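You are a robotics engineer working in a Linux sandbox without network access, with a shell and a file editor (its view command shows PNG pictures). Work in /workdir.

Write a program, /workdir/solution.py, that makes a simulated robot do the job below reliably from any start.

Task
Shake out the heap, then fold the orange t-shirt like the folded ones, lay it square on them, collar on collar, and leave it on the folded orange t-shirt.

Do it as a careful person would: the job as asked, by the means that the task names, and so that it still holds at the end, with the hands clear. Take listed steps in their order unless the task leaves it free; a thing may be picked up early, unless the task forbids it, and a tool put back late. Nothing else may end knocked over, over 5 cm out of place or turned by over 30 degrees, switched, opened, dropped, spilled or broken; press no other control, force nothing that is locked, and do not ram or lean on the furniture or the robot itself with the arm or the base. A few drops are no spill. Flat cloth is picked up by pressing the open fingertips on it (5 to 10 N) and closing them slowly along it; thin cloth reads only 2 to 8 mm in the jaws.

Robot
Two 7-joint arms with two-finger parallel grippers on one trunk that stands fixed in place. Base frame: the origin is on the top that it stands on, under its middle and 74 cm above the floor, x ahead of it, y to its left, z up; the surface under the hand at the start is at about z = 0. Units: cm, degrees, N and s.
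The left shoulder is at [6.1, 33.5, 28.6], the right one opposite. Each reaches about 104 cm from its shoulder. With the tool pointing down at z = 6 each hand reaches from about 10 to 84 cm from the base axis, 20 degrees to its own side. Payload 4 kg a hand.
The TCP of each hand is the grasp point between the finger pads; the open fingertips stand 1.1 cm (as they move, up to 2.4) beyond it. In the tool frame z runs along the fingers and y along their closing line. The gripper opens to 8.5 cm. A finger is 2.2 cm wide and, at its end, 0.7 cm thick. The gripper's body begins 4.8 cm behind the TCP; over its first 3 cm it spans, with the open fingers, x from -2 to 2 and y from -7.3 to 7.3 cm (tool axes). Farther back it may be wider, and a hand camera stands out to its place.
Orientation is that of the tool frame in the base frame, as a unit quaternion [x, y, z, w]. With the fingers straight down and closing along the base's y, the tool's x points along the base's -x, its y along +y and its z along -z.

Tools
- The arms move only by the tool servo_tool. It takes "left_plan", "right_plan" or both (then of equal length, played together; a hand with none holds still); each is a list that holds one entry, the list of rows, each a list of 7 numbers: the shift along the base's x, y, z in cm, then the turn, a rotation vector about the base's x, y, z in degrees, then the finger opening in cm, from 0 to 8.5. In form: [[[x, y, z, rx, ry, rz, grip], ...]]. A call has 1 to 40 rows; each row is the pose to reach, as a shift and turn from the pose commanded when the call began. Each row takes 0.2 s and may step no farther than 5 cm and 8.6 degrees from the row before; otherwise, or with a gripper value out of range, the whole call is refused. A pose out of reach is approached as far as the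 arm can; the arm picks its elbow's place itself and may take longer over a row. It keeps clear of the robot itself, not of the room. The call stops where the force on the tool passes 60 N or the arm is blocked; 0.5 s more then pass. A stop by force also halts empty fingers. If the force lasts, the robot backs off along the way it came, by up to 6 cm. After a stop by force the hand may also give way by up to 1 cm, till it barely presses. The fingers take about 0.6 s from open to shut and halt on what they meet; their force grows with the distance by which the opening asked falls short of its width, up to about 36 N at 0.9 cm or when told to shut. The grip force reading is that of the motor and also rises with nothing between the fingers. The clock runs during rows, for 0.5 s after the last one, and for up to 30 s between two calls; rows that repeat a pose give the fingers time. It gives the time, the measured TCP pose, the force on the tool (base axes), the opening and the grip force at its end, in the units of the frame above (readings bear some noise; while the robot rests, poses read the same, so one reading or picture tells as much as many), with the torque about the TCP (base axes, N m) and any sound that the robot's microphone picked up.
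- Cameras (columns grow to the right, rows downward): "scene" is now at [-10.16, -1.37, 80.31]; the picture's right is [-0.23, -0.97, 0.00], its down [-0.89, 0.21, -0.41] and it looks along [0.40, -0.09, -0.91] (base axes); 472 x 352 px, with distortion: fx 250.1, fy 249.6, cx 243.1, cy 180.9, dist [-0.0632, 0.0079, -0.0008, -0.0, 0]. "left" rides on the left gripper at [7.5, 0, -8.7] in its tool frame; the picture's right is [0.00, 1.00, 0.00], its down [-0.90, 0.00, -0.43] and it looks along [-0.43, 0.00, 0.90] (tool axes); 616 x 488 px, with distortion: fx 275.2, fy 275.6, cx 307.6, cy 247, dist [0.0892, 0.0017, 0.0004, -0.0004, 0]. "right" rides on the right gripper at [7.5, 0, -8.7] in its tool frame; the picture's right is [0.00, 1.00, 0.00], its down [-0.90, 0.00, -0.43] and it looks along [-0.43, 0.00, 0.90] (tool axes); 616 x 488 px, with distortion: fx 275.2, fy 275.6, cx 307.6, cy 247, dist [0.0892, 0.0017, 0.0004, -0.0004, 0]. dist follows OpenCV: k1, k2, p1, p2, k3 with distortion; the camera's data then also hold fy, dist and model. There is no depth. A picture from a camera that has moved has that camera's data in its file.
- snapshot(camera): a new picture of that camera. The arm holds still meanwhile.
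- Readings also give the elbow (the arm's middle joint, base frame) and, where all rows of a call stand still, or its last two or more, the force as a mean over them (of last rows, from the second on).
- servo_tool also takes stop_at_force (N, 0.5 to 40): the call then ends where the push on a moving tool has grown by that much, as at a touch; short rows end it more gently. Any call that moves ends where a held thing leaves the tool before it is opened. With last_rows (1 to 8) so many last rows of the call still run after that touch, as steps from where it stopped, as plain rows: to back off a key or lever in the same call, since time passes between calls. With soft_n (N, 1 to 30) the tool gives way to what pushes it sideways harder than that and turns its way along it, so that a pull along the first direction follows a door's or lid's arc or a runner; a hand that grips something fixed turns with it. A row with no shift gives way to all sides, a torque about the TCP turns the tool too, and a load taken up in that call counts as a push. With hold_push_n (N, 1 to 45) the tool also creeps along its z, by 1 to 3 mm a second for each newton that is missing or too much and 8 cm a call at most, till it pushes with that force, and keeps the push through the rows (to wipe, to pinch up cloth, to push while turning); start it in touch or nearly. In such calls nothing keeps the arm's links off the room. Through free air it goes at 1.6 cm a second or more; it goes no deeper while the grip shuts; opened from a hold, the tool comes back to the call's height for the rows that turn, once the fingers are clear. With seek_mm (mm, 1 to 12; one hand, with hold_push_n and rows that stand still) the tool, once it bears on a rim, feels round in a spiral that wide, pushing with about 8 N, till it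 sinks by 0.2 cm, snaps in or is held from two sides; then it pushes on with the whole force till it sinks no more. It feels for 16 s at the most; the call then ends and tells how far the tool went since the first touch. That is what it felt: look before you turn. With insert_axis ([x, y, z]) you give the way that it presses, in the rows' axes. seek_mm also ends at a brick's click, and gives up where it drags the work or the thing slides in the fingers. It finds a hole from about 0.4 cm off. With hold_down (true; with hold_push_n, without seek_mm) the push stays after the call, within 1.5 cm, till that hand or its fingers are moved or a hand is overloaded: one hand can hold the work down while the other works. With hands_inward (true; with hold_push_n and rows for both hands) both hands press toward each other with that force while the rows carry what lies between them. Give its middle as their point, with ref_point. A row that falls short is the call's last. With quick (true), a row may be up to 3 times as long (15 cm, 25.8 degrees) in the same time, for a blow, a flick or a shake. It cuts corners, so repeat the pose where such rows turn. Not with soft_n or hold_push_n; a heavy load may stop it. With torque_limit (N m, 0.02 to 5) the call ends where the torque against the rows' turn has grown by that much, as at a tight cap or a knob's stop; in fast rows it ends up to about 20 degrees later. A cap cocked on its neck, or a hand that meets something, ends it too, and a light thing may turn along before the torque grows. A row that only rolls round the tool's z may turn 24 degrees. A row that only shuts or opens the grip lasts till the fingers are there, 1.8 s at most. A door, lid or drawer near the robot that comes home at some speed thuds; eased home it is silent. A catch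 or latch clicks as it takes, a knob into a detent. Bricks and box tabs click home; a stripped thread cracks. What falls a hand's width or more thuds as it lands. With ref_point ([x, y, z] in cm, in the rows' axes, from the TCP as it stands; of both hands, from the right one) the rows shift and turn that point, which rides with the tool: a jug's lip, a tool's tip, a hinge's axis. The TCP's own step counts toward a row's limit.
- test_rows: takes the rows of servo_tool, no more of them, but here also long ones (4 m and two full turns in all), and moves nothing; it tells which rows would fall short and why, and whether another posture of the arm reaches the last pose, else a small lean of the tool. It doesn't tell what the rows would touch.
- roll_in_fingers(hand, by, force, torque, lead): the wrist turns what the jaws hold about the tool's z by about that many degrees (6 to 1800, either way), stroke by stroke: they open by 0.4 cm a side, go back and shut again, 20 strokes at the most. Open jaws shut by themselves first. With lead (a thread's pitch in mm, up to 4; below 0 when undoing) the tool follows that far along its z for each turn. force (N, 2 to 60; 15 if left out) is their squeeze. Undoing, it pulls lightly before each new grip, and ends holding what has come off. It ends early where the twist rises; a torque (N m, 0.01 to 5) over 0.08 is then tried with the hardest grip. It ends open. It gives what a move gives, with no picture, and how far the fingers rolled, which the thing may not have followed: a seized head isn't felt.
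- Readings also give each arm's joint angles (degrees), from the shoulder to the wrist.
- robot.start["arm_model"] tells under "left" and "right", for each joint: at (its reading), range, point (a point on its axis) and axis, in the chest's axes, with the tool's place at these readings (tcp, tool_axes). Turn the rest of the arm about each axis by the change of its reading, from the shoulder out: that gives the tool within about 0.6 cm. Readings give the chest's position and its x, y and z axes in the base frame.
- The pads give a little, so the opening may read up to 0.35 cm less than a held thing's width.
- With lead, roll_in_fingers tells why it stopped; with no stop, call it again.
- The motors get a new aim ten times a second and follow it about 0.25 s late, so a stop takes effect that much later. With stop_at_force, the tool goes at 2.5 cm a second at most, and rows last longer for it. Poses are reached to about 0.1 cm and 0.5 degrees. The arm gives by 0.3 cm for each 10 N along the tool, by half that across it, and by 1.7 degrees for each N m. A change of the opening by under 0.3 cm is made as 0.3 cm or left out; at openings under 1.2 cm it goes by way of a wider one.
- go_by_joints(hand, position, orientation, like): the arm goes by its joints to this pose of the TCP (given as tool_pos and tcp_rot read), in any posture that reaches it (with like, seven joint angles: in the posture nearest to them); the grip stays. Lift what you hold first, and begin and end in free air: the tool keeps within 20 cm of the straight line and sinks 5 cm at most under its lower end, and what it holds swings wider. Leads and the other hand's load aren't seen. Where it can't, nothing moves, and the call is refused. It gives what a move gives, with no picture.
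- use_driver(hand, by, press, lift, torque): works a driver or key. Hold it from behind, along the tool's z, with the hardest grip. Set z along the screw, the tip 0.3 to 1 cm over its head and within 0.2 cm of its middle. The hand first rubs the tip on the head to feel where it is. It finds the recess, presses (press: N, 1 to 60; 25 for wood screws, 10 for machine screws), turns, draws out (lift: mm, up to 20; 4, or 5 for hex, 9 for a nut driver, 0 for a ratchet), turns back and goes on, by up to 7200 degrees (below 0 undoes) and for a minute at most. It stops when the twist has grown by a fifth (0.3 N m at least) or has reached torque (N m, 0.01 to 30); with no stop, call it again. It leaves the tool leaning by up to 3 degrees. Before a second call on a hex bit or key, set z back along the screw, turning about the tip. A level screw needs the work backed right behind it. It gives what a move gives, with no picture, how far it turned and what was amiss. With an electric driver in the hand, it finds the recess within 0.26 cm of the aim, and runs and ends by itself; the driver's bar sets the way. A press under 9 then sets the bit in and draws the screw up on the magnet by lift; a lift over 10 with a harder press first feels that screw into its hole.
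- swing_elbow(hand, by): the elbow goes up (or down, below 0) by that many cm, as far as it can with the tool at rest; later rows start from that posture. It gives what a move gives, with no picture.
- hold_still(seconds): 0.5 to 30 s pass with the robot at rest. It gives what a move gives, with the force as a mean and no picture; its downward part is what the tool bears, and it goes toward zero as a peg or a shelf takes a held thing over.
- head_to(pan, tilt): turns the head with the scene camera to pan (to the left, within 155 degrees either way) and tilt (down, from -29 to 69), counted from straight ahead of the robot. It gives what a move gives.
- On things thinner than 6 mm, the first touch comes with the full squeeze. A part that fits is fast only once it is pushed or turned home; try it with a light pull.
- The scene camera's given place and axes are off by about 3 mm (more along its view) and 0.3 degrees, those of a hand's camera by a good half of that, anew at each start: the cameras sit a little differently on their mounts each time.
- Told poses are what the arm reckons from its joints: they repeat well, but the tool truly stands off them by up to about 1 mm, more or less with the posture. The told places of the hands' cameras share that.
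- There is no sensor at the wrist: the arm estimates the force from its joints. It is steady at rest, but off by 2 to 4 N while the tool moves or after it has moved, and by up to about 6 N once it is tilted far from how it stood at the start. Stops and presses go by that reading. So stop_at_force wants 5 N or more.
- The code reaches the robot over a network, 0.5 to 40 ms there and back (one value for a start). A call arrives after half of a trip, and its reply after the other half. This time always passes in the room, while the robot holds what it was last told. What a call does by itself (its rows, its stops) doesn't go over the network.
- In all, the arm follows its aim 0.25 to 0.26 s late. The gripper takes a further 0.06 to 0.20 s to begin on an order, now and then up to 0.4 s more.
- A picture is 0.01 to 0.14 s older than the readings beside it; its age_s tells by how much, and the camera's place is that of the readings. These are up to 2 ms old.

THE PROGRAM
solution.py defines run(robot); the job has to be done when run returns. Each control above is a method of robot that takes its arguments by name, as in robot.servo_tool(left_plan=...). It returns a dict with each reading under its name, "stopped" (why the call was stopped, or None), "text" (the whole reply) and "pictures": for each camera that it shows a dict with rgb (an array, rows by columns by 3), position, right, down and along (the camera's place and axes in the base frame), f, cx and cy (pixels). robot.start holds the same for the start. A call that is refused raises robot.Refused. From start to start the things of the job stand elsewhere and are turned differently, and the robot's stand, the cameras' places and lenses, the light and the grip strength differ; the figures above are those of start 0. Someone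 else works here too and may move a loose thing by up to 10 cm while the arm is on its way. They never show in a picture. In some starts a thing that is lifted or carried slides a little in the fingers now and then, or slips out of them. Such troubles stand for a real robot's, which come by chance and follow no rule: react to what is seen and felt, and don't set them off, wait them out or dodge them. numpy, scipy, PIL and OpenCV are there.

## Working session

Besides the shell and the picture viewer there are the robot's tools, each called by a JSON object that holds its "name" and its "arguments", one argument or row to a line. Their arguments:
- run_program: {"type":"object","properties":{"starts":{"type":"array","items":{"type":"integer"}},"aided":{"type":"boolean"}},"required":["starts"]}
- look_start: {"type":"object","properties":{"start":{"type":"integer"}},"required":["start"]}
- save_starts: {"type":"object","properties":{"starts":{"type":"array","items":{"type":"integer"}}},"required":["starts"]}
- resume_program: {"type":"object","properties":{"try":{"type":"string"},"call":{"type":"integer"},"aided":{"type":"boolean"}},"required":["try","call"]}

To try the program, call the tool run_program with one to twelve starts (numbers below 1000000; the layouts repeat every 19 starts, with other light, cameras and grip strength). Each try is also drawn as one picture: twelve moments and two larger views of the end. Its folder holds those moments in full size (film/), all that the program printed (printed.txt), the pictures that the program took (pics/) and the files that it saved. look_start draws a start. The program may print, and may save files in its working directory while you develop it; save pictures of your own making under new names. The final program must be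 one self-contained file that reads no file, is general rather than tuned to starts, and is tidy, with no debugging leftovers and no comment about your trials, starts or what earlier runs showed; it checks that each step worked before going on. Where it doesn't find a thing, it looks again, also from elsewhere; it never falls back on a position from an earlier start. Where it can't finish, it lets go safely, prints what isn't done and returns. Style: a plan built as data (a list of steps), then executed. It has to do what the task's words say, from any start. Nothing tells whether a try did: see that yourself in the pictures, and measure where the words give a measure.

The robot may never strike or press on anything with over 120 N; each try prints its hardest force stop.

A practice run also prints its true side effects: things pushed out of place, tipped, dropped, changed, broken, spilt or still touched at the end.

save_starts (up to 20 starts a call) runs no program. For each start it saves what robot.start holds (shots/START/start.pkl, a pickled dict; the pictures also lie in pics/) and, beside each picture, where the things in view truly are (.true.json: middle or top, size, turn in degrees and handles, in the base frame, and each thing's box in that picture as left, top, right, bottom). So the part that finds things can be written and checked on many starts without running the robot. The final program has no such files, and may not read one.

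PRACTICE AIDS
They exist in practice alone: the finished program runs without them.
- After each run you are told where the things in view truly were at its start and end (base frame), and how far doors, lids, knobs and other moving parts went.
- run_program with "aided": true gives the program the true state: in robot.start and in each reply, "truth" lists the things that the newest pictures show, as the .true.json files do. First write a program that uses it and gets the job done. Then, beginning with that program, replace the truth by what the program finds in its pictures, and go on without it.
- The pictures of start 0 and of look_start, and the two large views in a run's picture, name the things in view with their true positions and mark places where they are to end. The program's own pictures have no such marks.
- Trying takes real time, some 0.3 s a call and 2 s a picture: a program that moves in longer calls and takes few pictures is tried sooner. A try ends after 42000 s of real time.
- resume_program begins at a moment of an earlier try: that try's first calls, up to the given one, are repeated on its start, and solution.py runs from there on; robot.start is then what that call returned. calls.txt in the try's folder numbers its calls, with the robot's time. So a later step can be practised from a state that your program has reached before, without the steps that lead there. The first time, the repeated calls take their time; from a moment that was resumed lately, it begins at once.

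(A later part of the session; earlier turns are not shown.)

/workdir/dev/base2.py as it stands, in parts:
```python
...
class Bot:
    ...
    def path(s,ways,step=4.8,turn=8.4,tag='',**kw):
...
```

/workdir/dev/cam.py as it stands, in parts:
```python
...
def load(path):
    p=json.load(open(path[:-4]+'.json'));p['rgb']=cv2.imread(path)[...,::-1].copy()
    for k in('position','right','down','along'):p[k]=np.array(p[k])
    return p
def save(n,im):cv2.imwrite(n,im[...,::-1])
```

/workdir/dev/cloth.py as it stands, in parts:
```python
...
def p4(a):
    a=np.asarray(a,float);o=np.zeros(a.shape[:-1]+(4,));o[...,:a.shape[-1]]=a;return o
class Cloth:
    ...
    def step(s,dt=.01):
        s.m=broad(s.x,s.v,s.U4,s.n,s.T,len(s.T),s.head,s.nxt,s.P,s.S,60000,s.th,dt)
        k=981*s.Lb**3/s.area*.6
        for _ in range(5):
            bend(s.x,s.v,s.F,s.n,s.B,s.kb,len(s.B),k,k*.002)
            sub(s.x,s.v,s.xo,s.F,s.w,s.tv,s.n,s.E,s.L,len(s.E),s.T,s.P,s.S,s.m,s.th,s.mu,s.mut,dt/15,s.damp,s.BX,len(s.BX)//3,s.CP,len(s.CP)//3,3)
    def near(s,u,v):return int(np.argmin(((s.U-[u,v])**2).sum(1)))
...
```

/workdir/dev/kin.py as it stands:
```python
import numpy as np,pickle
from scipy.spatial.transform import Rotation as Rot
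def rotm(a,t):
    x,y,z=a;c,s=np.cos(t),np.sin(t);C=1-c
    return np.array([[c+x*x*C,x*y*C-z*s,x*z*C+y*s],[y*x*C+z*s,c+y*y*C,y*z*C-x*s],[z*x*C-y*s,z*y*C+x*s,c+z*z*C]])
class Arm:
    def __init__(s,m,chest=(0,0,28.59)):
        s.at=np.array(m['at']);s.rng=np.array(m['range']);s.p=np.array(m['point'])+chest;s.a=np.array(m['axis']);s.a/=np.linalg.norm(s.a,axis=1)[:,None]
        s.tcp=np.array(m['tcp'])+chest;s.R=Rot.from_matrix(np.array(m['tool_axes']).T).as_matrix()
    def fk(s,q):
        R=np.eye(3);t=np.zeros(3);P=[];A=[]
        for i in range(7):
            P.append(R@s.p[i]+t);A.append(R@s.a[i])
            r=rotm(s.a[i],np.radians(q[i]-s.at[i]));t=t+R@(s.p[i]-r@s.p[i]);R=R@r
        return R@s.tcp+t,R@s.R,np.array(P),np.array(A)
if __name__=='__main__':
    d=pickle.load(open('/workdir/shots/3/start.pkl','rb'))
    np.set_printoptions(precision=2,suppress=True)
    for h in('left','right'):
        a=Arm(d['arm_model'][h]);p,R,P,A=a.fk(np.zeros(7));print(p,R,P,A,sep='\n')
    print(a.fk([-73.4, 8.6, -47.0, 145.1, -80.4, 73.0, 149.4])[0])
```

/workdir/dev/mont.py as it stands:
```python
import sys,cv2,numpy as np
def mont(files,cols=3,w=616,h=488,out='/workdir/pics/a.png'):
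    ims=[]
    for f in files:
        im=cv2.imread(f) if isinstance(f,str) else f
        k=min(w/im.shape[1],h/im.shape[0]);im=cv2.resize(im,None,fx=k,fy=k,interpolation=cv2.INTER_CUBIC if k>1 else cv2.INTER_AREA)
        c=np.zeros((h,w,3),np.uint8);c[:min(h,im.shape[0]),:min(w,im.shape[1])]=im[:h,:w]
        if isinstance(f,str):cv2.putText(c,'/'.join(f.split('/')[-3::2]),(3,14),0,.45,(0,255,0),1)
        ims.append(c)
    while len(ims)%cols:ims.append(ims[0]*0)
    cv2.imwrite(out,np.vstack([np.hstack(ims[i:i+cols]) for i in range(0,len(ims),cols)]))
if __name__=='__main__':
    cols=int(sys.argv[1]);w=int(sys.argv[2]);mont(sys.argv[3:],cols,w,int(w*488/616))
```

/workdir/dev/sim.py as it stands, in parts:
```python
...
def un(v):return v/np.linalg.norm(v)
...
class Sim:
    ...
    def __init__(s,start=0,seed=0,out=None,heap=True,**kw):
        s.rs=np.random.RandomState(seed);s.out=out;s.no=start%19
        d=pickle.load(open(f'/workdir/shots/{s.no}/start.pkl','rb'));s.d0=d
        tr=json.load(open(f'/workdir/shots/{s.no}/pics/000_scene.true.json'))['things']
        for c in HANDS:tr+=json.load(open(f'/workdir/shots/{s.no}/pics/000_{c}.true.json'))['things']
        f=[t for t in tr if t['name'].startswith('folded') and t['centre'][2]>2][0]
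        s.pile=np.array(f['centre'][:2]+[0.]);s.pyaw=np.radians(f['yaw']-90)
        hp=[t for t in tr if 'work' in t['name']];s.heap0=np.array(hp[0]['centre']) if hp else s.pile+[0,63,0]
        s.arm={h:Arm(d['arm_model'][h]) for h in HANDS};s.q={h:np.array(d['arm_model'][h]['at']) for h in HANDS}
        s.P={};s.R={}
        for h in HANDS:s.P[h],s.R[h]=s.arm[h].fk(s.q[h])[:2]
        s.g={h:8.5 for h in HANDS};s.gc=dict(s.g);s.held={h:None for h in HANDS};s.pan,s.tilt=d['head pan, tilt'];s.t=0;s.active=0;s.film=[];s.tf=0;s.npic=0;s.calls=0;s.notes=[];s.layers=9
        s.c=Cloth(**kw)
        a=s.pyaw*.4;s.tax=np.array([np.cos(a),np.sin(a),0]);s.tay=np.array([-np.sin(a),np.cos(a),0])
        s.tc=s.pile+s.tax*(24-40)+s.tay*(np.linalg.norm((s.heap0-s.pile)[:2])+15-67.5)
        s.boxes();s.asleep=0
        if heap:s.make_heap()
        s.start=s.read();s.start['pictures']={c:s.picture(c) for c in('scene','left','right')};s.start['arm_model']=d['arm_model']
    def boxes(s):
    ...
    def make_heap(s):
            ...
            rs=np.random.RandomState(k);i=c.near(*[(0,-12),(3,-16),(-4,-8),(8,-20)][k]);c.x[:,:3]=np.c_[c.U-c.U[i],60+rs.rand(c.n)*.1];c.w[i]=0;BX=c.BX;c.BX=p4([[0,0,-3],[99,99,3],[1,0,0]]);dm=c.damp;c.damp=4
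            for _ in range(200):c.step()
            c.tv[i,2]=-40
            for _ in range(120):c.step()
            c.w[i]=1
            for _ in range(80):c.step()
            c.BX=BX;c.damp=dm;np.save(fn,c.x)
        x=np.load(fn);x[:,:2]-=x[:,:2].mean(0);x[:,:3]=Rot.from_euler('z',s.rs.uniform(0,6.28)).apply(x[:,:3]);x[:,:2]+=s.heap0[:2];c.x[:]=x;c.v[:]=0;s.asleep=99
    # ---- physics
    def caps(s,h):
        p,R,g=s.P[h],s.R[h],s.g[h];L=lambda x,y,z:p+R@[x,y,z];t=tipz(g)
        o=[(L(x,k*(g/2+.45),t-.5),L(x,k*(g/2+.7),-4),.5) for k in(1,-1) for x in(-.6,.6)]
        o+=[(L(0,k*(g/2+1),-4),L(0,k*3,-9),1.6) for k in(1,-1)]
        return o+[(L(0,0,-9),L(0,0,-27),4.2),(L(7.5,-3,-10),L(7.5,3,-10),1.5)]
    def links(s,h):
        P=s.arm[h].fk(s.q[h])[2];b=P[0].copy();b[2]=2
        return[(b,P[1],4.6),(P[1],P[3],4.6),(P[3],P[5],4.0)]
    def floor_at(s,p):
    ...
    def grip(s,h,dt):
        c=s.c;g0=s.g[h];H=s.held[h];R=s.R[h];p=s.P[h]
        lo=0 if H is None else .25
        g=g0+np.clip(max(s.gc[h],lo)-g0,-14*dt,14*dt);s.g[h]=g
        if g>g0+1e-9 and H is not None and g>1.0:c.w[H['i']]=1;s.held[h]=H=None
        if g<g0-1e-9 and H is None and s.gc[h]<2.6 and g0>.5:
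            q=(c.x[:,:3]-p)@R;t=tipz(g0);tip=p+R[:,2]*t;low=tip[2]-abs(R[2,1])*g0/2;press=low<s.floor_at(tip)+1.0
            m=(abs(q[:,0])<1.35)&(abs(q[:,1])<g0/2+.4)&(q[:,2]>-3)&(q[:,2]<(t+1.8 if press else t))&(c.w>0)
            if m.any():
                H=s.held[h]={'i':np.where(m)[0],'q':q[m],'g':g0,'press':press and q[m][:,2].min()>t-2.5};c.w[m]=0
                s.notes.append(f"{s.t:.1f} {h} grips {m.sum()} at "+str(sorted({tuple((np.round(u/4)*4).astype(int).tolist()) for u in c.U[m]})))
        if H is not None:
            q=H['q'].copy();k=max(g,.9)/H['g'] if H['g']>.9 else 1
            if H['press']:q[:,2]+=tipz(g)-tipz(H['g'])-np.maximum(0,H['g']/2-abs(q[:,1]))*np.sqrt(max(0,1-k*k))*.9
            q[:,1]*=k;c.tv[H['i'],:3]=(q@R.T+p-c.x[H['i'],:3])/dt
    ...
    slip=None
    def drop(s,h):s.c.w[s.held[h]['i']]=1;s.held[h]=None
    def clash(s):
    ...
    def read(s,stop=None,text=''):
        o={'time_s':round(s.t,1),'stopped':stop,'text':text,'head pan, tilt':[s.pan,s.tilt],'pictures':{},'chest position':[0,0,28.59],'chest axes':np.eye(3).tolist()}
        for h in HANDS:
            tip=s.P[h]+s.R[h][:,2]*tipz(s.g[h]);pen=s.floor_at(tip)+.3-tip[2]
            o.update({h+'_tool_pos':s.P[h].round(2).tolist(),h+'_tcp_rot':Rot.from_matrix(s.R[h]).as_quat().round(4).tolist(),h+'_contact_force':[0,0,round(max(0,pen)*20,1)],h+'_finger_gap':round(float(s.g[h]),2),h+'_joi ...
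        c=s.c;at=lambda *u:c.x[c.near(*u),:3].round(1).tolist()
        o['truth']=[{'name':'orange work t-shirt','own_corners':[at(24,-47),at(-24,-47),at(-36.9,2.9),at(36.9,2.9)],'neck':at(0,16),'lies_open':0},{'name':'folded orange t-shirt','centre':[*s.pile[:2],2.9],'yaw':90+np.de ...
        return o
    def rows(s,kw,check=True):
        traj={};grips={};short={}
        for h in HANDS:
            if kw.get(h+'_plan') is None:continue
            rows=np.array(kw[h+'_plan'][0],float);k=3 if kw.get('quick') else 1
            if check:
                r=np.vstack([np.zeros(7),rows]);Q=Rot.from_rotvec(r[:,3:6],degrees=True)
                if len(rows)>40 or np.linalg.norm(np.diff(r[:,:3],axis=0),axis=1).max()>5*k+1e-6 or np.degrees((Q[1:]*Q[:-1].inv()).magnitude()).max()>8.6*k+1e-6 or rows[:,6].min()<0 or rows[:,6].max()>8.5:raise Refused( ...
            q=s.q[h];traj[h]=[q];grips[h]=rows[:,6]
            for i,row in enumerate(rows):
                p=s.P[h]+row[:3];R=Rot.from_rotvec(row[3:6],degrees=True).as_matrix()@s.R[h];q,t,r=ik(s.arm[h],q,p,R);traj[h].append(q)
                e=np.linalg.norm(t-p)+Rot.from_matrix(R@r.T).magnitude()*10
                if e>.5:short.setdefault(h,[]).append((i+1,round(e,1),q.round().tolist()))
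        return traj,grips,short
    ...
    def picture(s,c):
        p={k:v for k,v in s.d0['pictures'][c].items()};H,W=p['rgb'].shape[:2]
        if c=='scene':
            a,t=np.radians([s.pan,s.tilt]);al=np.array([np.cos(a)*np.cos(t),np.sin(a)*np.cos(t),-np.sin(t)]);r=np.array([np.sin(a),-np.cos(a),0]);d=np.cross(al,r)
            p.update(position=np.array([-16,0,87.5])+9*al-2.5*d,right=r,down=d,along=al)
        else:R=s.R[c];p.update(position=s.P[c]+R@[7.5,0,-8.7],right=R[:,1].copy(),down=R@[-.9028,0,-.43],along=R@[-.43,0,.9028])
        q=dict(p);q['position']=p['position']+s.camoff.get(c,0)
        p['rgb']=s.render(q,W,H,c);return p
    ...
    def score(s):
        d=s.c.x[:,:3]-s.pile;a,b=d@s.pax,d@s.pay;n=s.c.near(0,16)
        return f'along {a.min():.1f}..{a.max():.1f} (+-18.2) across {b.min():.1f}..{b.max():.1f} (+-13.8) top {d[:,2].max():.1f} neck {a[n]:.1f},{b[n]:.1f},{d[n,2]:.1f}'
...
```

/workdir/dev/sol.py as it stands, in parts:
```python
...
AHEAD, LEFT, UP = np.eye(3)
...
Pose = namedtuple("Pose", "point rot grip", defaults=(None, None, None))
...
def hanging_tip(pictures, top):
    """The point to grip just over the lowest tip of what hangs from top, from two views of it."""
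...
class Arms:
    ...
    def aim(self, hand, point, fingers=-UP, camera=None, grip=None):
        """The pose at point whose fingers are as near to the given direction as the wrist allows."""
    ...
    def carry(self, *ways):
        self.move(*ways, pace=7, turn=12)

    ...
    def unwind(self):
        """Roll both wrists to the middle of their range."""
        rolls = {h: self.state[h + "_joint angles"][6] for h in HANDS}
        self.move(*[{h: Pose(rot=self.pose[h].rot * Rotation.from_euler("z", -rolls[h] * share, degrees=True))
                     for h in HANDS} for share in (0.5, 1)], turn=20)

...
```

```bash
        closer, score = match_pile(arms.picture(hand), pile, 12, 10)
        note("pile", closer.origin, float(np.degrees(np.arctan2(-closer.u[0], closer.u[1]))), score)  #D
        self.pile = closer if score > 0.75 else pile
        arms.robot.head_to(pan=8, tilt=41)

    def find_shirt(self):
        """The middle of the shirt where it lies beside the pile, or None."""
        best, most = None, 60
        for camera in (*HANDS, "scene"):
            mask, points = loose_cloth(self.arms.picture(camera), self.pile, np.array([35.0, 0, 0]), (42, 110), 1)
            if mask.sum() > most:
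                best, most = level(points[mask > 0].mean(0)), mask.sum()
        return best

    def take_edge(self):
        arms = self.arms
        if arms.holding:
            return
        for attempt in range(5):
            middle = self.find_shirt()
            if middle is None:
                raise Setback("the shirt is not in sight")
            hand = "left" if middle[1] > -10 else "right"
            outward = turned([-0.6, -0.8, 0], (0, 0, -70, 140, 70)[attempt])
            arms.swift({hand: arms.overhead(hand, middle + 4 * outward, 48), OTHER[hand]: self.aside(OTHER[hand])})
            spot = None
            for _ in range(4):
                mask, points = loose_cloth(arms.picture(hand), self.pile, middle, (40, 45), 4)
                before, spot = spot, outer_corner(mask, points, 4, outward, 1.5, 1.2)
                note("edge", spot)  #D
                if spot is None or before is not None and np.linalg.norm(spot - before) < 4:
                    break
                camera = self.handy_side(hand, spot, np.cross(outward, UP))
                arms.swift({hand: arms.hover(hand, spot, camera, 24)})
            if spot is not None and arms.pinch({hand: (spot, camera)}):
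                return
            arms.swift({hand: arms.overhead(hand, middle, 55)})
        raise Setback("the shirt could not be pinched")

    def handy_side(self, hand, point, axis):
        """That end of the axis on which the hand's camera rides with less of a roll of the wrist."""
        return axis * (1 if axis @ (point - self.arms.shoulder[hand]) > 0 else -1)

    def aside(self, hand):
        return self.arms.aim(hand, np.array([42, 42.0 * SIDE[hand], 42]), AHEAD * 0.4 - UP, grip=8.5)

    def take_lowest(self, holder):
        """Hang the shirt from one hand, take its lowest tip with the other and spread it out."""
        arms, taker, side = self.arms, OTHER[holder], SIDE[holder]
        spots = [self.beside_pile(42, 27 * side), self.beside_pile(42, -38 * side)]
        spots[0][1] = side * max(spots[0][1] * side, 8)
        foot = min(spots, key=lambda spot: abs(spot[1] - 12 * side))
        inward = unit([0.45, 0.85 * side, -0.3])
        lookout = arms.aim(taker, foot + UP * 26 - level(inward) * 30, inward, grip=8.5)
        start = arms.pose[holder].point
        ways = [{holder: arms.aim(holder, foot + UP * 90, [1, -0.3 * side, -0.2]), taker: lookout}]
        if start[2] < 30:
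            ways[:0] = [{holder: Pose(start + UP * 7)},
                        {holder: arms.aim(holder, (start + 3 * foot) / 4 + UP * 36, [0.3, 0, -1])}]
        arms.carry(*ways)
        for _ in range(3):
            tip = self.settled_tip(holder, taker)
            grasp = arms.aim(taker, tip, inward, grip=8.5)
            fingers = grasp.rot.apply(UP)
            arms.swift({taker: arms.aim(taker, tip - 12 * fingers, fingers)})
            tip = self.settled_tip(holder, taker, tip)
            arms.move({taker: grasp._replace(point=tip + 0.5 * fingers)}, {taker: Pose(grip=0), "rows": 3})
            if arms.took(taker):
                break
            arms.carry({taker: Pose(tip - 12 * fingers, grip=8.5)}, {taker: lookout})
        else:
            raise Setback("the hanging shirt could not be gripped")
        span = np.linalg.norm(arms.pose[holder].point - arms.pose[taker].point) - 1.5
        note("span", span)  #D
        arms.carry(self.pair(50, 4, 72, span, 1.2))

    def settled_tip(self, holder, taker, last=None):
        """The lowest tip of the hanging shirt, once two looks agree on it."""
        for _ in range(8):
            tip = hanging_tip([self.arms.picture(camera) for camera in ("scene", taker)], self.arms.tip(holder))
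            note("tip", tip)  #D
            if tip is not None and last is not None and np.linalg.norm(tip - last) < 1.6:
                return tip
            last = tip
            self.arms.wait(0.5)
        if last is None:
            raise Setback("the hanging shirt is not in sight")
        return last

    def look_at_hold(self):
        arms = self.arms
        self.hold, score = read_hold(arms.picture("scene"), self.pile, arms.tip("left"), arms.tip("right"))
        note("hold", self.hold, score)  #D
        return score > 0.6

    def at_hem(self, hand):
        return np.linalg.norm(self.hold[hand] - HEM_CORNER * (SIDE[hand], 1)) < 8

    def hang_of(self, place):
        """How far from the left hand and how deep a place hangs, and whether no other flap covers it."""
        ends = np.array([self.hold[h] for h in HANDS])
        span = np.linalg.norm(ends[1] - ends[0])
        line = (ends[1] - ends[0]) / span
        along, depth = (place - ends[0]) @ line, (place - ends[0]) @ [-line[1], line[0]]
        ring = np.linspace(0, 2 * np.pi, 8, endpoint=False)
        behind = flap_places(ends, span, -np.sign(depth), along + 5 * np.cos(ring), abs(depth) + 5 * np.sin(ring))
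        return along, abs(depth), abs(depth) > 20 and -4 < along < span + 8 and not pattern_at(OPEN, behind).any()

    def next_regrip(self):
        """The hand and the place of the pattern that bring the hold nearer to the hem, or None."""
        wrong = [h for h in HANDS if not self.at_hem(h)]
        options = [(h, HEM_CORNER * (SIDE[h], 1)) for h in wrong]
        options += [(h, COLLAR_TIP * (side, 1)) for h in wrong for side in (SIDE[h], -SIDE[h])
                    if np.linalg.norm(abs(self.hold[OTHER[h]]) - abs(HEM_CORNER)) < 10]
        for hand, place in options:
            if np.linalg.norm(place - self.hold[OTHER[hand]]) > 38 and self.hang_of(place)[2]:
                return hand, place
        return None

    def regrip(self, hand, place):
        """Trail the shirt on the table so that the place lies bare, and take it there with this hand."""
        arms = self.arms
        along, depth, _ = self.hang_of(place)
        span = np.linalg.norm(arms.pose["left"].point - arms.pose["right"].point)
        along *= span / np.linalg.norm(self.hold["left"] - self.hold["right"])
        spots = [self.beside_pile(49, offset) for offset in (27, 37, -27)]
        spot = min(spots, key=lambda s: abs(s[1] + along - span / 2) + 3 * max(0, -SIDE[hand] * s[1] - 20))
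        y = spot[1] + along - span / 2
        low = self.pair(spot[0] - 27, y, min(12, max(9, depth - 24)), span, 0)
        arms.move(self.pair(spot[0] + 11, y, depth + 6, span, 1.0, pace=7),
                  self.pair(spot[0] - 26, y, max(9, depth - 24), span, 0.1), low, pace=5.5, turn=10)
        camera = spot - arms.shoulder[hand]
        arms.swift(*arms.letting_go([hand], UP * 9, 6), {hand: arms.hover(hand, spot, camera, 26)})

        line = unit(self.hold["right"] - self.hold["left"])
        down = unit(place - self.hold["left"] - line * ((place - self.hold["left"]) @ line))
        bisector = unit(np.sign(place) if place[1] < 0 else [0.2 * np.sign(place[0]), 1])
        outward = unit(AHEAD * (bisector @ down + 0.5) - LEFT * (bisector @ line))
        for _ in range(2):
            mask, points = loose_cloth(arms.picture(hand), self.pile, spot, (16, 13 if place[1] < 0 else 9), 4)
            corner = outer_corner(mask, points, 4, outward, 0.5, 1.7)
            note("corner", corner, "expected", spot, outward)  #D
            if corner is not None and arms.pinch({hand: (corner, self.handy_side(hand, corner, np.cross(outward, UP)))}):
                break
            arms.swift({hand: arms.hover(hand, spot, camera, 30)})
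        else:
            raise Setback("the corner could not be pinched")
        self.hold[hand] = place - 2.5 * bisector
        span = np.linalg.norm(self.hold["left"] - self.hold["right"]) - 4.5
        arms.carry({hand: Pose(arms.pose[hand].point + UP * 8)},
                   self.pair(42, y * 0.6, 40, min(span, 36), 0.4), self.pair(50, 4, 75, span, 1.2))

    def take_hem(self):
        arms = self.arms
        newest = None
        for _ in range(8):
            if len(arms.holding) == 1:
                newest = OTHER[min(arms.holding)]
                self.take_lowest(OTHER[newest])
            known = self.look_at_hold()
            if known and all(self.at_hem(h) for h in HANDS):
                return
            move = self.next_regrip() if known else None
            if move:
                newest = move[0]
                self.regrip(*move)
            else:
                older = OTHER[newest or "right"]
                arms.carry(*arms.letting_go([older], LEFT * SIDE[older] * 8, 8.5))
        raise Setback("the hem corners were not found")

    def shake(self):
        span = np.linalg.norm(self.arms.pose["left"].point - self.arms.pose["right"].point)
        up, down = (self.pair(x, 4, z, span, 1.2, rows=1) for x, z in ((54, 84), (48, 73)))
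        self.arms.move(*[up, {}, down, {}] * 2, self.pair(50, 4, 75, span, 1.2, rows=3), pace=14, turn=20)
        if not (self.look_at_hold() and all(self.at_hem(h) for h in HANDS)):
            raise Setback("the shirt does not hang open from its hem")

    def lay_open(self):
        arms = self.arms
        span = np.linalg.norm(arms.pose["left"].point - arms.pose["right"].point)
        y = max(self.beside_pile(x, 41)[1] for x in (35, 52))
        y = y if y < 62 else self.beside_pile(49, 0)[1]
        arms.move(self.pair(30, y, 74, span, 1.2), self.pair(16, y, 69, span, 1.0, pace=3.5),
                  self.pair(74, y, 9, span, 0.8), pace=5.5, turn=10)
        self.shirt = Frame(np.array([33, y, 0.2]), LEFT, -AHEAD)

    def take_middle(self):
        arms = self.arms
        places = {h: np.array([22.0 * SIDE[h], CROSS_FOLD]) for h in HANDS}
        cameras = {h: -LEFT * SIDE[h] for h in HANDS}
        arms.swift(*arms.letting_go(HANDS, UP * 9, 6),
                   {h: arms.hover(h, level(self.shirt.at(*places[h])), cameras[h], 24) for h in HANDS})
        arms.picture("scene")  #D
        spots = {}
        for hand in HANDS:
            frame, score = match(arms.picture(hand), OPEN, self.shirt, places[hand] - (0, 6), (9, 13), 10,
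                                 range(-15, 16, 3), self.pile)
            spots[hand] = level(frame.at(*places[hand]))
            note("middle", hand, spots[hand], score)  #D
            if score < 0.5:
                raise Setback("the shirt does not lie open")
        across = spots["left"] - spots["right"]
        if not arms.pinch({h: (spots[h], -across * SIDE[h]) for h in HANDS}):
            raise Setback("the shirt's sides could not be pinched")
        self.hold = places

    def lay_doubled(self):
        arms = self.arms
        points = [arms.pose[h].point for h in HANDS]
        middle, span = np.mean(points, 0), np.linalg.norm(arms.tip("left") - arms.tip("right"))
        span = np.clip(43.5, span, span + 3)
        y = self.beside_pile(35, 40)[1]
        if y > 20:
            y = min(self.beside_pile(x, -21)[1] for x in (22, 48))
        y -= SIDE_FOLD
        arms.move({h: Pose(arms.pose[h].point + UP * 6) for h in HANDS},
                  self.pair(middle[0] - 6, middle[1], 43, span, 0, True, pace=7),
                  self.pair(24, y, 43, span, 0, True), self.pair(17, y, 39, span, 0, True, pace=3),
                  self.pair(52, y, 4.5, span, -0.4, True), pace=5, turn=10)
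        self.shirt = Frame(np.array([51.5 + CROSS_FOLD, y, 0.3]), LEFT, -AHEAD)

    def take_side(self):
        arms = self.arms
        near = "left" if self.pile.origin[1] < 5 else "right"
        self.hold = {near: np.array([SIDE_FOLD, 9.5]), OTHER[near]: np.array([SIDE_FOLD, CROSS_FOLD + 4])}
        arms.swift(*arms.letting_go(HANDS, UP * 9 + AHEAD * 3, 3.5),
                   {"left": arms.overhead("left", self.shirt.at(8.0, 2.0), 52), "right": self.aside("right")})
        arms.picture("scene")  #D
        frame, score = match(arms.picture("left"), DOUBLED, self.shirt, np.array([2.0, 1.0]), (26, 22), 5,
                             np.arange(-6, 6.1, 1.5), self.pile, scale=3)
        note("doubled", frame.origin, frame.u, "expected", self.shirt.origin, score)  #D
        if score < 0.5:
            raise Setback("the shirt does not lie doubled")
        self.shirt = frame
        spots = {h: (level(frame.at(*self.hold[h])) + 0.1 * UP, -frame.v) for h in HANDS}
        arms.swift({"left": arms.hover("left", *spots["left"], 14)}, {"right": arms.hover("right", *spots["right"], 14)})
        if not arms.pinch(spots):
            raise Setback("the doubled shirt could not be pinched")

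    def lay_on_pile(self):
        arms, pile = self.arms, self.pile

        def line(u, up, lean, **extra):
            return {**extra, **{h: arms.aim(h, pile.at(u, self.hold[h][1], up), -UP - pile.u * lean * SIDE[h], -pile.v)
                                for h in HANDS}}

        clear = {h: arms.aim(h, arms.pose[h].point + UP * 30, -UP - LEFT * 0.4 * SIDE[h], AHEAD) for h in HANDS}
        arms.move({h: Pose(arms.pose[h].point + UP * 6) for h in HANDS}, clear, line(16, 56, 0.7))
        arms.picture("scene")  #D
        arms.move(line(12, 53, 0.7), line(-14, 28.3, 0.6), line(13, 3.3, 0.2))
        arms.picture("scene")  #D
        arms.swift(*arms.letting_go(HANDS, UP * 9 + pile.u * 3, 4))

    def check(self):
        arms = self.arms
        arms.swift({"left": self.aside("left")}, {"right": arms.overhead("right", self.pile.at(0.0, 1.0), 50)})
        arms.picture("right")
        arms.picture("scene")


PLAN = [
    ("find the pile", Job.find_pile),
    ("take the shirt by its edge", Job.take_edge),
    ("take it by both hem corners", Job.take_hem),
    ("shake it out", Job.shake),
    ("lay it open", Job.lay_open),
    ("take it by its middle", Job.take_middle),
    ("lay it down doubled", Job.lay_doubled),
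    ("take it along one side", Job.take_side),
    ("fold it onto the pile", Job.lay_on_pile),
    ("check it", Job.check),
]


def run(robot):
    job = Job(robot)
    for name, step in PLAN:
        print("==", name)  #D
        try:
            step(job)
        except Setback as setback:
            print("not done:", name, setback)
            return
E
cat > dev/go.py <<'E'
"""python3 dev/go.py START SEED [heap file]: run dev/sol.py on the local stand-in"""
import sys,os,shutil;sys.path.insert(0,'/workdir/dev')
from sim import *
import sol
st,seed=int(sys.argv[1]),int(sys.argv[2]);kw=eval('dict('+(sys.argv[3] if len(sys.argv)>3 else '')+')');slip=kw.pop('slip',None)
out=f'/tmp/go{st}_{seed}';shutil.rmtree(out,True);os.makedirs(out)
s=Sim(st,seed,out=out,**kw);s.slip=slip
try:sol.run(s)
finally:
    print(s.score(),'t',round(s.t),'active',round(s.active),*s.notes,sep='\n')
    s.sheet(out+'/sheet.png',cols=8,extra=[s.topview(2400)[100:420]],n=32);im=cv2.imread(out+'/sheet.png');cv2.imwrite(out+'/sheet.png',cv2.resize(im,None,fx=.7,fy=.7,interpolation=cv2.INTER_AREA))
E
sed -i 's/320\*cols-e.shape\[1\])),(0,0)))\[:,:320\*cols\]/320*cols-e.shape[1])),(0,0)))[:,:320*cols]/' dev/sim.py
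(timeout 500 python3 dev/go.py 8 0 > /tmp/o8.txt 2>&1 & timeout 500 python3 dev/go.py 4 1 > /tmp/o4.txt 2>&1; wait); grep -v '^   [lr] \|snap' /tmp/o8.txt | cut -c1-200 | tail -70;  grep -v '^   [lr] \|snap\| rows' /tmp/o4.txt | cut -c1-200 | tail -50
```

```text
== find the pile
TEST would fall short {'right': [(5, np.float64(3.9), [-17.0, 59.0, -124.0, 89.0, 59.0, 117.0, 175.0]), (6, np.float64(8.7), [-15.0, 63.0, -131.0, 98.0, 60.0, 117.0, 175.0]), (7, np.float64(13.7), [-1
[0s sim 2.9] 8 rows  
not done: find the pile a hand did not get to its place
along -7.3..12.3 (+-18.2) across 47.3..67.6 (+-13.8) top 6.7 neck 3.7,55.1,0.4
t
3
active
0
0.0 right short (8, np.float64(18.7), [-8.0, 64.0, -139.0, 116.0, 58.0, 117.0, 175.0])
== find the pile
TEST would fall short {'right': [(7, np.float64(4.3), [19.0, 71.0, -119.0, 84.0, 76.0, 117.0, 175.0]), (8, np.float64(8.7), [20.0, 73.0, -122.0, 94.0, 77.0, 117.0, 175.0])]}
not done: find the pile a hand did not get to its place
along -26.8..-6.5 (+-18.2) across 47.9..68.5 (+-13.8) top 6.7 neck -16.3,60.6,0.2
t
3
active
0
0.0 right short (8, np.float64(8.7), [20.0, 73.0, -122.0, 94.0, 77.0, 117.0, 175.0])
```

```bash
cd /workdir; python3 - <<'E'
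import sys;sys.path.insert(0,'dev')
from kin import *
for k in (8,4,0):
  d=pickle.load(open(f'shots/{k}/start.pkl','rb'))
  for h in('left','right'):
    a=Arm(d['arm_model'][h]);p,R,P,A=a.fk(a.at);print(k,h,a.at,np.round(A[6]@R[:,2],2),d[h+'_tcp_rot'],np.round(p,1))
print(a.rng.T)
for k in range(19):
  d=pickle.load(open(f'shots/{k}/start.pkl','rb'));print(k,*[(np.round(d[h+'_tool_pos']).tolist(),np.round(d[h+'_joint angles']).astype(int).tolist()) for h in('left','right')])
E
```

```text
8 left [  4.18   7.94 -16.27  89.21   2.22  83.14 159.44] 1.0 [0.0, 1.0, 0.0, 0.0] [40.7 21.5 35.6]
8 right [ -9.26  16.8  -45.18  80.22  11.82  87.82 144.89] -1.0 [0.0, 1.0, 0.0, 0.0] [ 42.8 -17.   37. ]
4 left [ -28.25   19.73   14.69   84.79   -5.05   76.13 -136.69] 1.0 [0.0, 1.0, 0.0, 0.0] [41.  60.7 29.6]
4 right [ 52.66  27.33   1.94  74.25  -0.94  78.47 129.19] -1.0 [0.001, 1.0, 0.0, 0.0] [37.1  6.3 28.7]
0 left [  6.3   20.31 -31.51  82.53  10.64  80.14 141.94] 1.0 [0.0, 1.0, 0.0, 0.0] [44.3 12.5 32. ]
0 right [  39.37   32.39   70.75   85.4   -30.54   83.8  -148.04] -1.0 [-0.001, 1.0, 0.0, 0.0] [ 51.2 -35.1  29.1]
[[-175. -126. -175.    2. -175. -117. -175.]
 [ 175.  126.  175.  145.  175.  117.  175.]]
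0 ([44.0, 12.0, 32.0], [6, 20, -32, 82, 11, 80, 142]) ([51.0, -35.0, 29.0], [39, 32, 71, 85, -30, 84, -148])
1 ([48.0, 58.0, 27.0], [-14, 27, 27, 81, -12, 75, -138]) ([37.0, 7.0, 33.0], [53, 27, 1, 67, 0, 86, 128])
2 ([47.0, 58.0, 27.0], [-14, 27, 28, 80, -13, 76, -137]) ([37.0, 6.0, 28.0], [52, 27, 2, 76, -1, 77, 130])
3 ([41.0, 20.0, 28.0], [-14, 16, -43, 99, 11, 70, 149]) ([44.0, -12.0, 29.0], [4, 23, -35, 86, 13, 76, 139])
4 ([41.0, 61.0, 30.0], [-28, 20, 15, 85, -5, 76, -137]) ([37.0, 6.0, 29.0], [53, 27, 2, 74, -1, 78, 129])
5 ([37.0, 8.0, 35.0], [24, 12, -18, 85, 4, 83, 137]) ([38.0, -26.0, 37.0], [124, -30, 74, 94, 29, 94, 131])
6 ([37.0, 27.0, 32.0], [-55, 29, -98, 100, 28, 84, 134]) ([36.0, -10.0, 36.0], [25, 10, -15, 86, 3, 85, 140])
7 ([43.0, 55.0, 32.0], [-10, 18, 30, 84, -9, 80, -140]) ([38.0, 2.0, 34.0], [48, 22, 1, 73, 0, 86, 133])
8 ([41.0, 22.0, 36.0], [4, 8, -16, 89, 2, 83, 159]) ([43.0, -17.0, 37.0], [-9, 17, -45, 80, 12, 88, 145])
9 ([41.0, 63.0, 27.0], [-30, 23, 16, 85, -6, 74, -134]) ([38.0, 2.0, 32.0], [49, 23, 1, 75, 0, 82, 132])
10 ([42.0, 54.0, 33.0], [-6, 16, 33, 86, -9, 80, -140]) ([37.0, 5.0, 27.0], [50, 26, 1, 79, 0, 75, 130])
11 ([45.0, 31.0, 28.0], [-48, 36, -84, 96, 37, 81, 139]) ([44.0, -15.0, 35.0], [3, 17, -32, 80, 9, 85, 145])
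12 ([43.0, 16.0, 31.0], [-2, 18, -36, 89, 10, 77, 145]) ([43.0, -16.0, 33.0], [-8, 18, -44, 86, 13, 81, 143])
13 ([45.0, 60.0, 31.0], [-16, 25, 30, 78, -12, 81, -134]) ([38.0, 2.0, 34.0], [48, 22, 0, 74, 0, 84, 132])
14 ([43.0, 16.0, 34.0], [-4, 18, -40, 83, 11, 83, 144]) ([40.0, -22.0, 37.0], [-38, 19, -76, 88, 18, 88, 142])
15 ([50.0, 22.0, 30.0], [-26, 36, -70, 82, 33, 85, 136]) ([53.0, -24.0, 27.0], [-24, 39, -66, 80, 35, 83, 140])
16 ([40.0, 44.0, 29.0], [30, 12, 59, 102, -10, 72, -149]) ([37.0, 4.0, 36.0], [52, 24, 5, 67, -2, 89, 132])
17 ([43.0, 16.0, 36.0], [-9, 18, -47, 80, 13, 87, 143]) ([43.0, -17.0, 31.0], [-9, 19, -45, 89, 14, 78, 142])
18 ([46.0, 30.0, 27.0], [-42, 32, -74, 95, 31, 78, 143]) ([36.0, -9.0, 37.0], [25, 11, -16, 83, 3, 86, 139])
```

```bash
cd /workdir; sed -i 's/rolls = {h: self.state\[h + "_joint angles"\]\[6\] for h in HANDS}/rolls = {h: self.state[h + "_joint angles"][6] * SIDE[h] for h in HANDS}/' dev/sol.py
python3 - <<'E'
s=open('/workdir/dev/sim.py').read()
s=s.replace("short.setdefault(h,[]).append((i+1,round(e,1),q.round().tolist()))","short.setdefault(h,[]).append((i+1,round(float(e),1),q.round().astype(int).tolist()))")
open('/workdir/dev/sim.py','w').write(s)
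s=open('/workdir/dev/go.py').read()
s=s.replace("print(s.score(),'t',round(s.t),'active',round(s.active),*s.notes,sep='\\n')","print(f'RESULT {s.score()} t {s.t:.0f} active {s.active:.0f}',*[n[:150] for n in s.notes],sep='\\n')")
open('/workdir/dev/go.py','w').write(s)
E
cat > dev/two.sh <<'E'
#!/bin/bash
# two.sh "8 0" "4 1": run two local tries at once
i=0; for a in "$@"; do i=$((i+1)); timeout 550 python3 /workdir/dev/go.py $a > /tmp/o$i.txt 2>&1 & done; wait
for k in $(seq $i); do echo "--- $k"; grep -v '^   [lr] \|snap\| rows $\| rows  $\|^TEST\|^push' /tmp/o$k.txt | cut -c1-170 | tail -${N:-60}; done
E
chmod +x dev/two.sh; dev/two.sh "8 0" "4 1"
```

```text
--- 1
== find the pile
pile [44.88, -27.75, 3.7] 10.0 0.94
pile [45.41, -27.91, 3.7] 10.0 0.97
== take the shirt by its edge
edge [31.64, 21.76, 0.0]
edge [29.89, 23.51, 0.0]
== take it by both hem corners
tip [41.95, 11.19, 45.8]
tip [40.89, 8.89, 45.8]
tip [41.26, 10.65, 45.8]
tip [40.75, 8.71, 45.8]
tip [40.47, 9.07, 45.8]
tip [42.52, 9.9, 44.4]
tip [44.73, 12.05, 44.4]
tip [44.37, 11.42, 44.4]
[32s sim 24.3] 7 rows stopped in row 1 (right hand): the held thing left the tool 
not done: take it by both hem corners stopped in row 1 (right hand): the held thing left the tool
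RESULT along 1.5..12.3 (+-18.2) across 28.3..41.3 (+-13.8) top 91.4 neck 4.7,36.2,77.7 t 24 active 13
12.4 left grips 22 at [(8, -4), (8, 0), (8, 4), (12, -8), (12, -4), (16, -4), (20, -48), (24, 4), (28, 4), (32, 4)]
23.3 right grips 15 at [(-24, -44), (-24, -40), (-24, -32), (-24, -28), (-20, -44), (-20, -40), (-20, -36)]
23.8 torn out of right
23.8 right grips 15 at [(-24, -44), (-24, -40), (-24, -32), (-24, -28), (-20, -44), (-20, -40), (-20, -36)]
--- 2
== find the pile
pile [43.25, 8.94, 3.7] -2.8 0.93
pile [43.75, 8.91, 3.7] -2.8 0.96
== take the shirt by its edge
edge [26.44, 63.42, 0.0]
edge [26.94, 63.42, 0.0]
== take it by both hem corners
tip None
tip None
tip None
tip None
tip None
tip None
tip None
tip None
not done: take it by both hem corners the hanging shirt is not in sight
RESULT along -9.3..5.0 (+-18.2) across 18.1..31.5 (+-13.8) top 92.3 neck -0.7,21.0,66.6 t 26 active 13
14.3 left grips 102 at [(-32, -4), (-32, 4), (-28, -8), (-24, -48), (-24, -44), (-24, -40), (-24, -8), (-20, -40), (-20, -36), (-16, -44), (-16, -40),
```

```bash
cd /workdir; python3 - <<'E'
s=open('/workdir/dev/sim.py').read()
s=s.replace("        if heap:s.make_heap()\n","        if heap=='odd':s.make_heap()\n        elif heap:s.real_heap()\n")
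s=s.replace("    # ---- physics\n",'''    def real_heap(s):
        c=s.c;k=s.rs.randint(2);fn=f'/tmp/rheap{k}.npy';j=c.near(8,19)
        if not os.path.exists(fn):
            s.make_heap();BX=c.BX;c.BX=p4([[0,0,-3],[299,299,3],[1,0,0]]);dm=c.damp;c.damp=4;m=c.x[:,:2].mean(0)
            d=un(c.x[j,:2]-m);c.w[j]=0
            for goal,n in((np.r_[c.x[j,:2],14],60),(np.r_[m+d*22,6],80),(np.r_[m+d*25,.4],40)):
                c.tv[j,:3]=(goal-c.x[j,:3])/(n*.01)
                for _ in range(n):c.step()
            c.w[j]=1
            for _ in range(60):c.step()
            c.BX=BX;c.damp=dm;np.save(fn,c.x)
        x=np.load(fn);x[:,:2]-=x[:,:2].mean(0);x[:,:3]=Rot.from_euler('z',np.arctan2(-.8,-.6)-np.arctan2(x[j,1],x[j,0])+s.rs.uniform(-.3,.3)).apply(x[:,:3]);x[:,:2]+=s.heap0[:2]+[4,5];c.x[:]=x;c.v[:]=0;s.asleep=99
    # ---- physics
''')
s=s.replace("        if g<g0-1e-9 and H is None and","        if g<g0-1e-9 and H is None and s.t>s.dropped.get(h,-9)+2 and")
s=s.replace("def drop(s,h):s.c.w","def drop(s,h):s.dropped[h]=s.t;s.c.w").replace("s.rs=np.random.RandomState(seed);","s.rs=np.random.RandomState(seed);s.dropped={};")
open('/workdir/dev/sim.py','w').write(s)
s=open('/workdir/dev/sol.py').read()
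s=s.replace('''        arms.carry(*ways)
        for _ in range(3):
            tip = self.settled_tip(holder, taker)
            grasp''','''        arms.carry(*ways)
        for lower in (66, 45):
            if self.tip_seen(holder, taker) is None:
                arms.carry({holder: arms.aim(holder, foot + UP * lower, [1, -0.3 * side, -0.6])})
        for _ in range(3):
            tip = self.settled_tip(holder, taker, 3.0)
            grasp''')
s=s.replace("tip = self.settled_tip(holder, taker, tip)","tip = self.settled_tip(holder, taker, 1.6, tip)")
s=s.replace('''    def settled_tip(self, holder, taker, last=None):''','''    def tip_seen(self, holder, taker):
        return hanging_tip([self.arms.picture(camera) for camera in ("scene", taker)], self.arms.tip(holder))

    def settled_tip(self, holder, taker, within, last=None):''')
s=s.replace('''            tip = hanging_tip([self.arms.picture(camera) for camera in ("scene", taker)], self.arms.tip(holder))
            note''','''            tip = self.tip_seen(holder, taker)
            note''').replace("np.linalg.norm(tip - last) < 1.6","np.linalg.norm(tip - last) < within")
s=s.replace('''        for lower in (66, 45):
            if self.tip_seen(holder, taker) is None:
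                arms.carry({holder: arms.aim(holder, foot + UP * lower, [1, -0.3 * side, -0.6])})
        for _ in range(3):
            tip = self.settled_tip(holder, taker, 3.0)
''','''        for lower in (66, 45):
            tip = self.tip_seen(holder, taker)
            if tip is not None:
                break
            arms.carry({holder: arms.aim(holder, foot + UP * lower, [1, -0.3 * side, -0.6])})
        for _ in range(3):
            if tip is None:
                tip = self.settled_tip(holder, taker, 3.0)
''').replace('''            arms.carry({taker: Pose(tip - 12 * fingers, grip=8.5)}, {taker: lookout})
''','''            arms.carry({taker: Pose(tip - 12 * fingers, grip=8.5)}, {taker: lookout})
            tip = None
''').replace("tip = self.settled_tip(holder, taker, 1.6, tip)","tip = self.settled_tip(holder, taker, 1.6, tip)")
open('/workdir/dev/sol.py','w').write(s)
E
dev/two.sh "8 0" "4 1"
```

```text
--- 1
== find the pile
pile [44.88, -27.76, 3.7] 9.3 0.94
pile [45.41, -27.91, 3.7] 10.0 0.97
== take the shirt by its edge
edge [30.86, 19.66, 0.0]
edge [32.36, 18.66, 0.0]
== take it by both hem corners
tip [57.1, 17.76, 10.1]
tip [57.45, 16.48, 8.7]
tip [57.42, 17.35, 8.7]
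tip [45.99, 10.92, 26.9]
tip [45.98, 10.95, 26.9]
tip [53.63, 16.83, 13.6]
tip [53.63, 16.83, 13.6]
tip [45.0, 9.78, 26.9]
tip [45.03, 9.8, 26.9]
tip [55.77, 17.23, 8.7]
tip [55.73, 17.27, 8.7]
not done: take it by both hem corners the hanging shirt could not be gripped
RESULT along -0.6..11.8 (+-18.2) across 28.9..42.5 (+-13.8) top 91.4 neck 3.5,35.6,88.7 t 45 active 34
12.2 left grips 15 at [(4, 12), (4, 16), (8, 12), (8, 16), (8, 20)]
--- 2
== find the pile
pile [43.25, 8.94, 3.7] -2.8 0.93
pile [43.75, 8.91, 3.7] -2.8 0.96
== take the shirt by its edge
edge [18.14, 60.74, 0.0]
edge [18.64, 60.24, 0.0]
== take it by both hem corners
tip [54.1, 44.59, 8.0]
tip [53.68, 44.47, 8.0]
tip [55.17, 46.07, 16.4]
tip [54.61, 46.13, 16.4]
tip [56.42, 48.87, 8.0]
tip [53.02, 44.83, 8.0]
tip [55.85, 48.27, 8.0]
tip [53.71, 46.01, 8.0]
tip [55.63, 47.95, 8.0]
tip [54.85, 47.03, 8.0]
tip [54.32, 45.38, 16.4]
tip [54.4, 45.79, 16.4]
tip [56.31, 48.05, 12.9]
tip [52.23, 45.28, 10.8]
tip [55.37, 48.64, 10.1]
tip [53.81, 46.55, 11.5]
tip [52.67, 46.33, 12.2]
not done: take it by both hem corners the hanging shirt could not be gripped
RESULT along -7.9..4.9 (+-18.2) across 20.1..32.0 (+-13.8) top 90.7 neck -2.6,27.6,83.4 t 45 active 31
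14.3 left grips 10 at [(4, 16), (8, 12), (8, 16), (8, 20)]
```

```bash
cd /workdir; grep -h "truth\|sim " runs/005_start3/printed.txt | cut -c1-150 | tail -24; python3 dev/mont.py 4 400 runs/005_start3/pics/*.png runs/006_start3/pics/0{18,22,26}_right.png runs/004_start{0,3}/pics/01[56]*.png; ls runs/005_start3/pics/*.png
```

```text
[60s sim 34.0] path stop=None 
   truth [[55.8, 14.5, 87.0], [53.3, 17.6, 48.7], [42.7, 16.7, 16.9], [53.7, 19.0, 33.5]] neck [49.6, 11.0, 24.3] open 0.07
   truth [[55.8, 14.5, 87.0], [53.3, 17.6, 48.7], [42.7, 16.7, 16.9], [53.8, 19.0, 33.5]] neck [49.6, 11.0, 24.3] open 0.07
[107s sim 35.4] path stop=None 
   truth [[55.8, 14.4, 87.1], [53.4, 17.4, 48.7], [42.9, 16.6, 16.9], [53.8, 18.6, 33.5]] neck [49.5, 10.7, 24.3] open 0.07
   truth [[55.8, 14.4, 87.1], [53.4, 17.4, 48.7], [42.9, 16.6, 16.9], [53.8, 18.6, 33.5]] neck [49.5, 10.7, 24.3] open 0.07
[389s sim 45.0] path stop=None 
   truth [[53.4, 38.3, 52.9], [49.5, 42.3, 19.2], [35.4, 31.9, 0.1], [49.3, 42.5, 4.0]] neck [44.8, 28.4, 0.2] open 0.09
   truth [[53.4, 38.3, 52.9], [49.5, 42.3, 19.2], [35.4, 31.9, 0.1], [49.3, 42.5, 4.0]] neck [44.8, 28.4, 0.2] open 0.09
[419s sim 46.4] head stop=None 
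   truth [[53.4, 38.3, 52.9], [50.0, 42.3, 19.3], [35.4, 31.9, 0.1], [49.2, 42.5, 4.0]] neck [44.8, 28.4, 0.2] open 0.1
   truth [[53.4, 38.3, 52.9], [50.0, 42.3, 19.3], [35.4, 31.9, 0.1], [49.2, 42.5, 4.0]] neck [44.8, 28.4, 0.2] open 0.09
[521s sim 49.5] path stop=None 
   truth [[29.0, 41.3, 6.0], [28.3, 48.8, -18.6], [35.4, 31.9, 0.1], [49.5, 41.0, 0.1]] neck [44.9, 28.6, 0.2] open 0.16
   truth [[29.0, 41.3, 6.0], [29.5, 48.4, -18.6], [35.4, 31.9, 0.1], [49.5, 41.0, 0.1]] neck [44.9, 28.6, 0.2] open 0.16
runs/005_start3/pics/017_right.png
runs/005_start3/pics/019_right.png
runs/005_start3/pics/022_right.png
runs/005_start3/pics/025_scene.png
runs/005_start3/pics/027_scene.png
runs/005_start3/pics/029_scene.png
```

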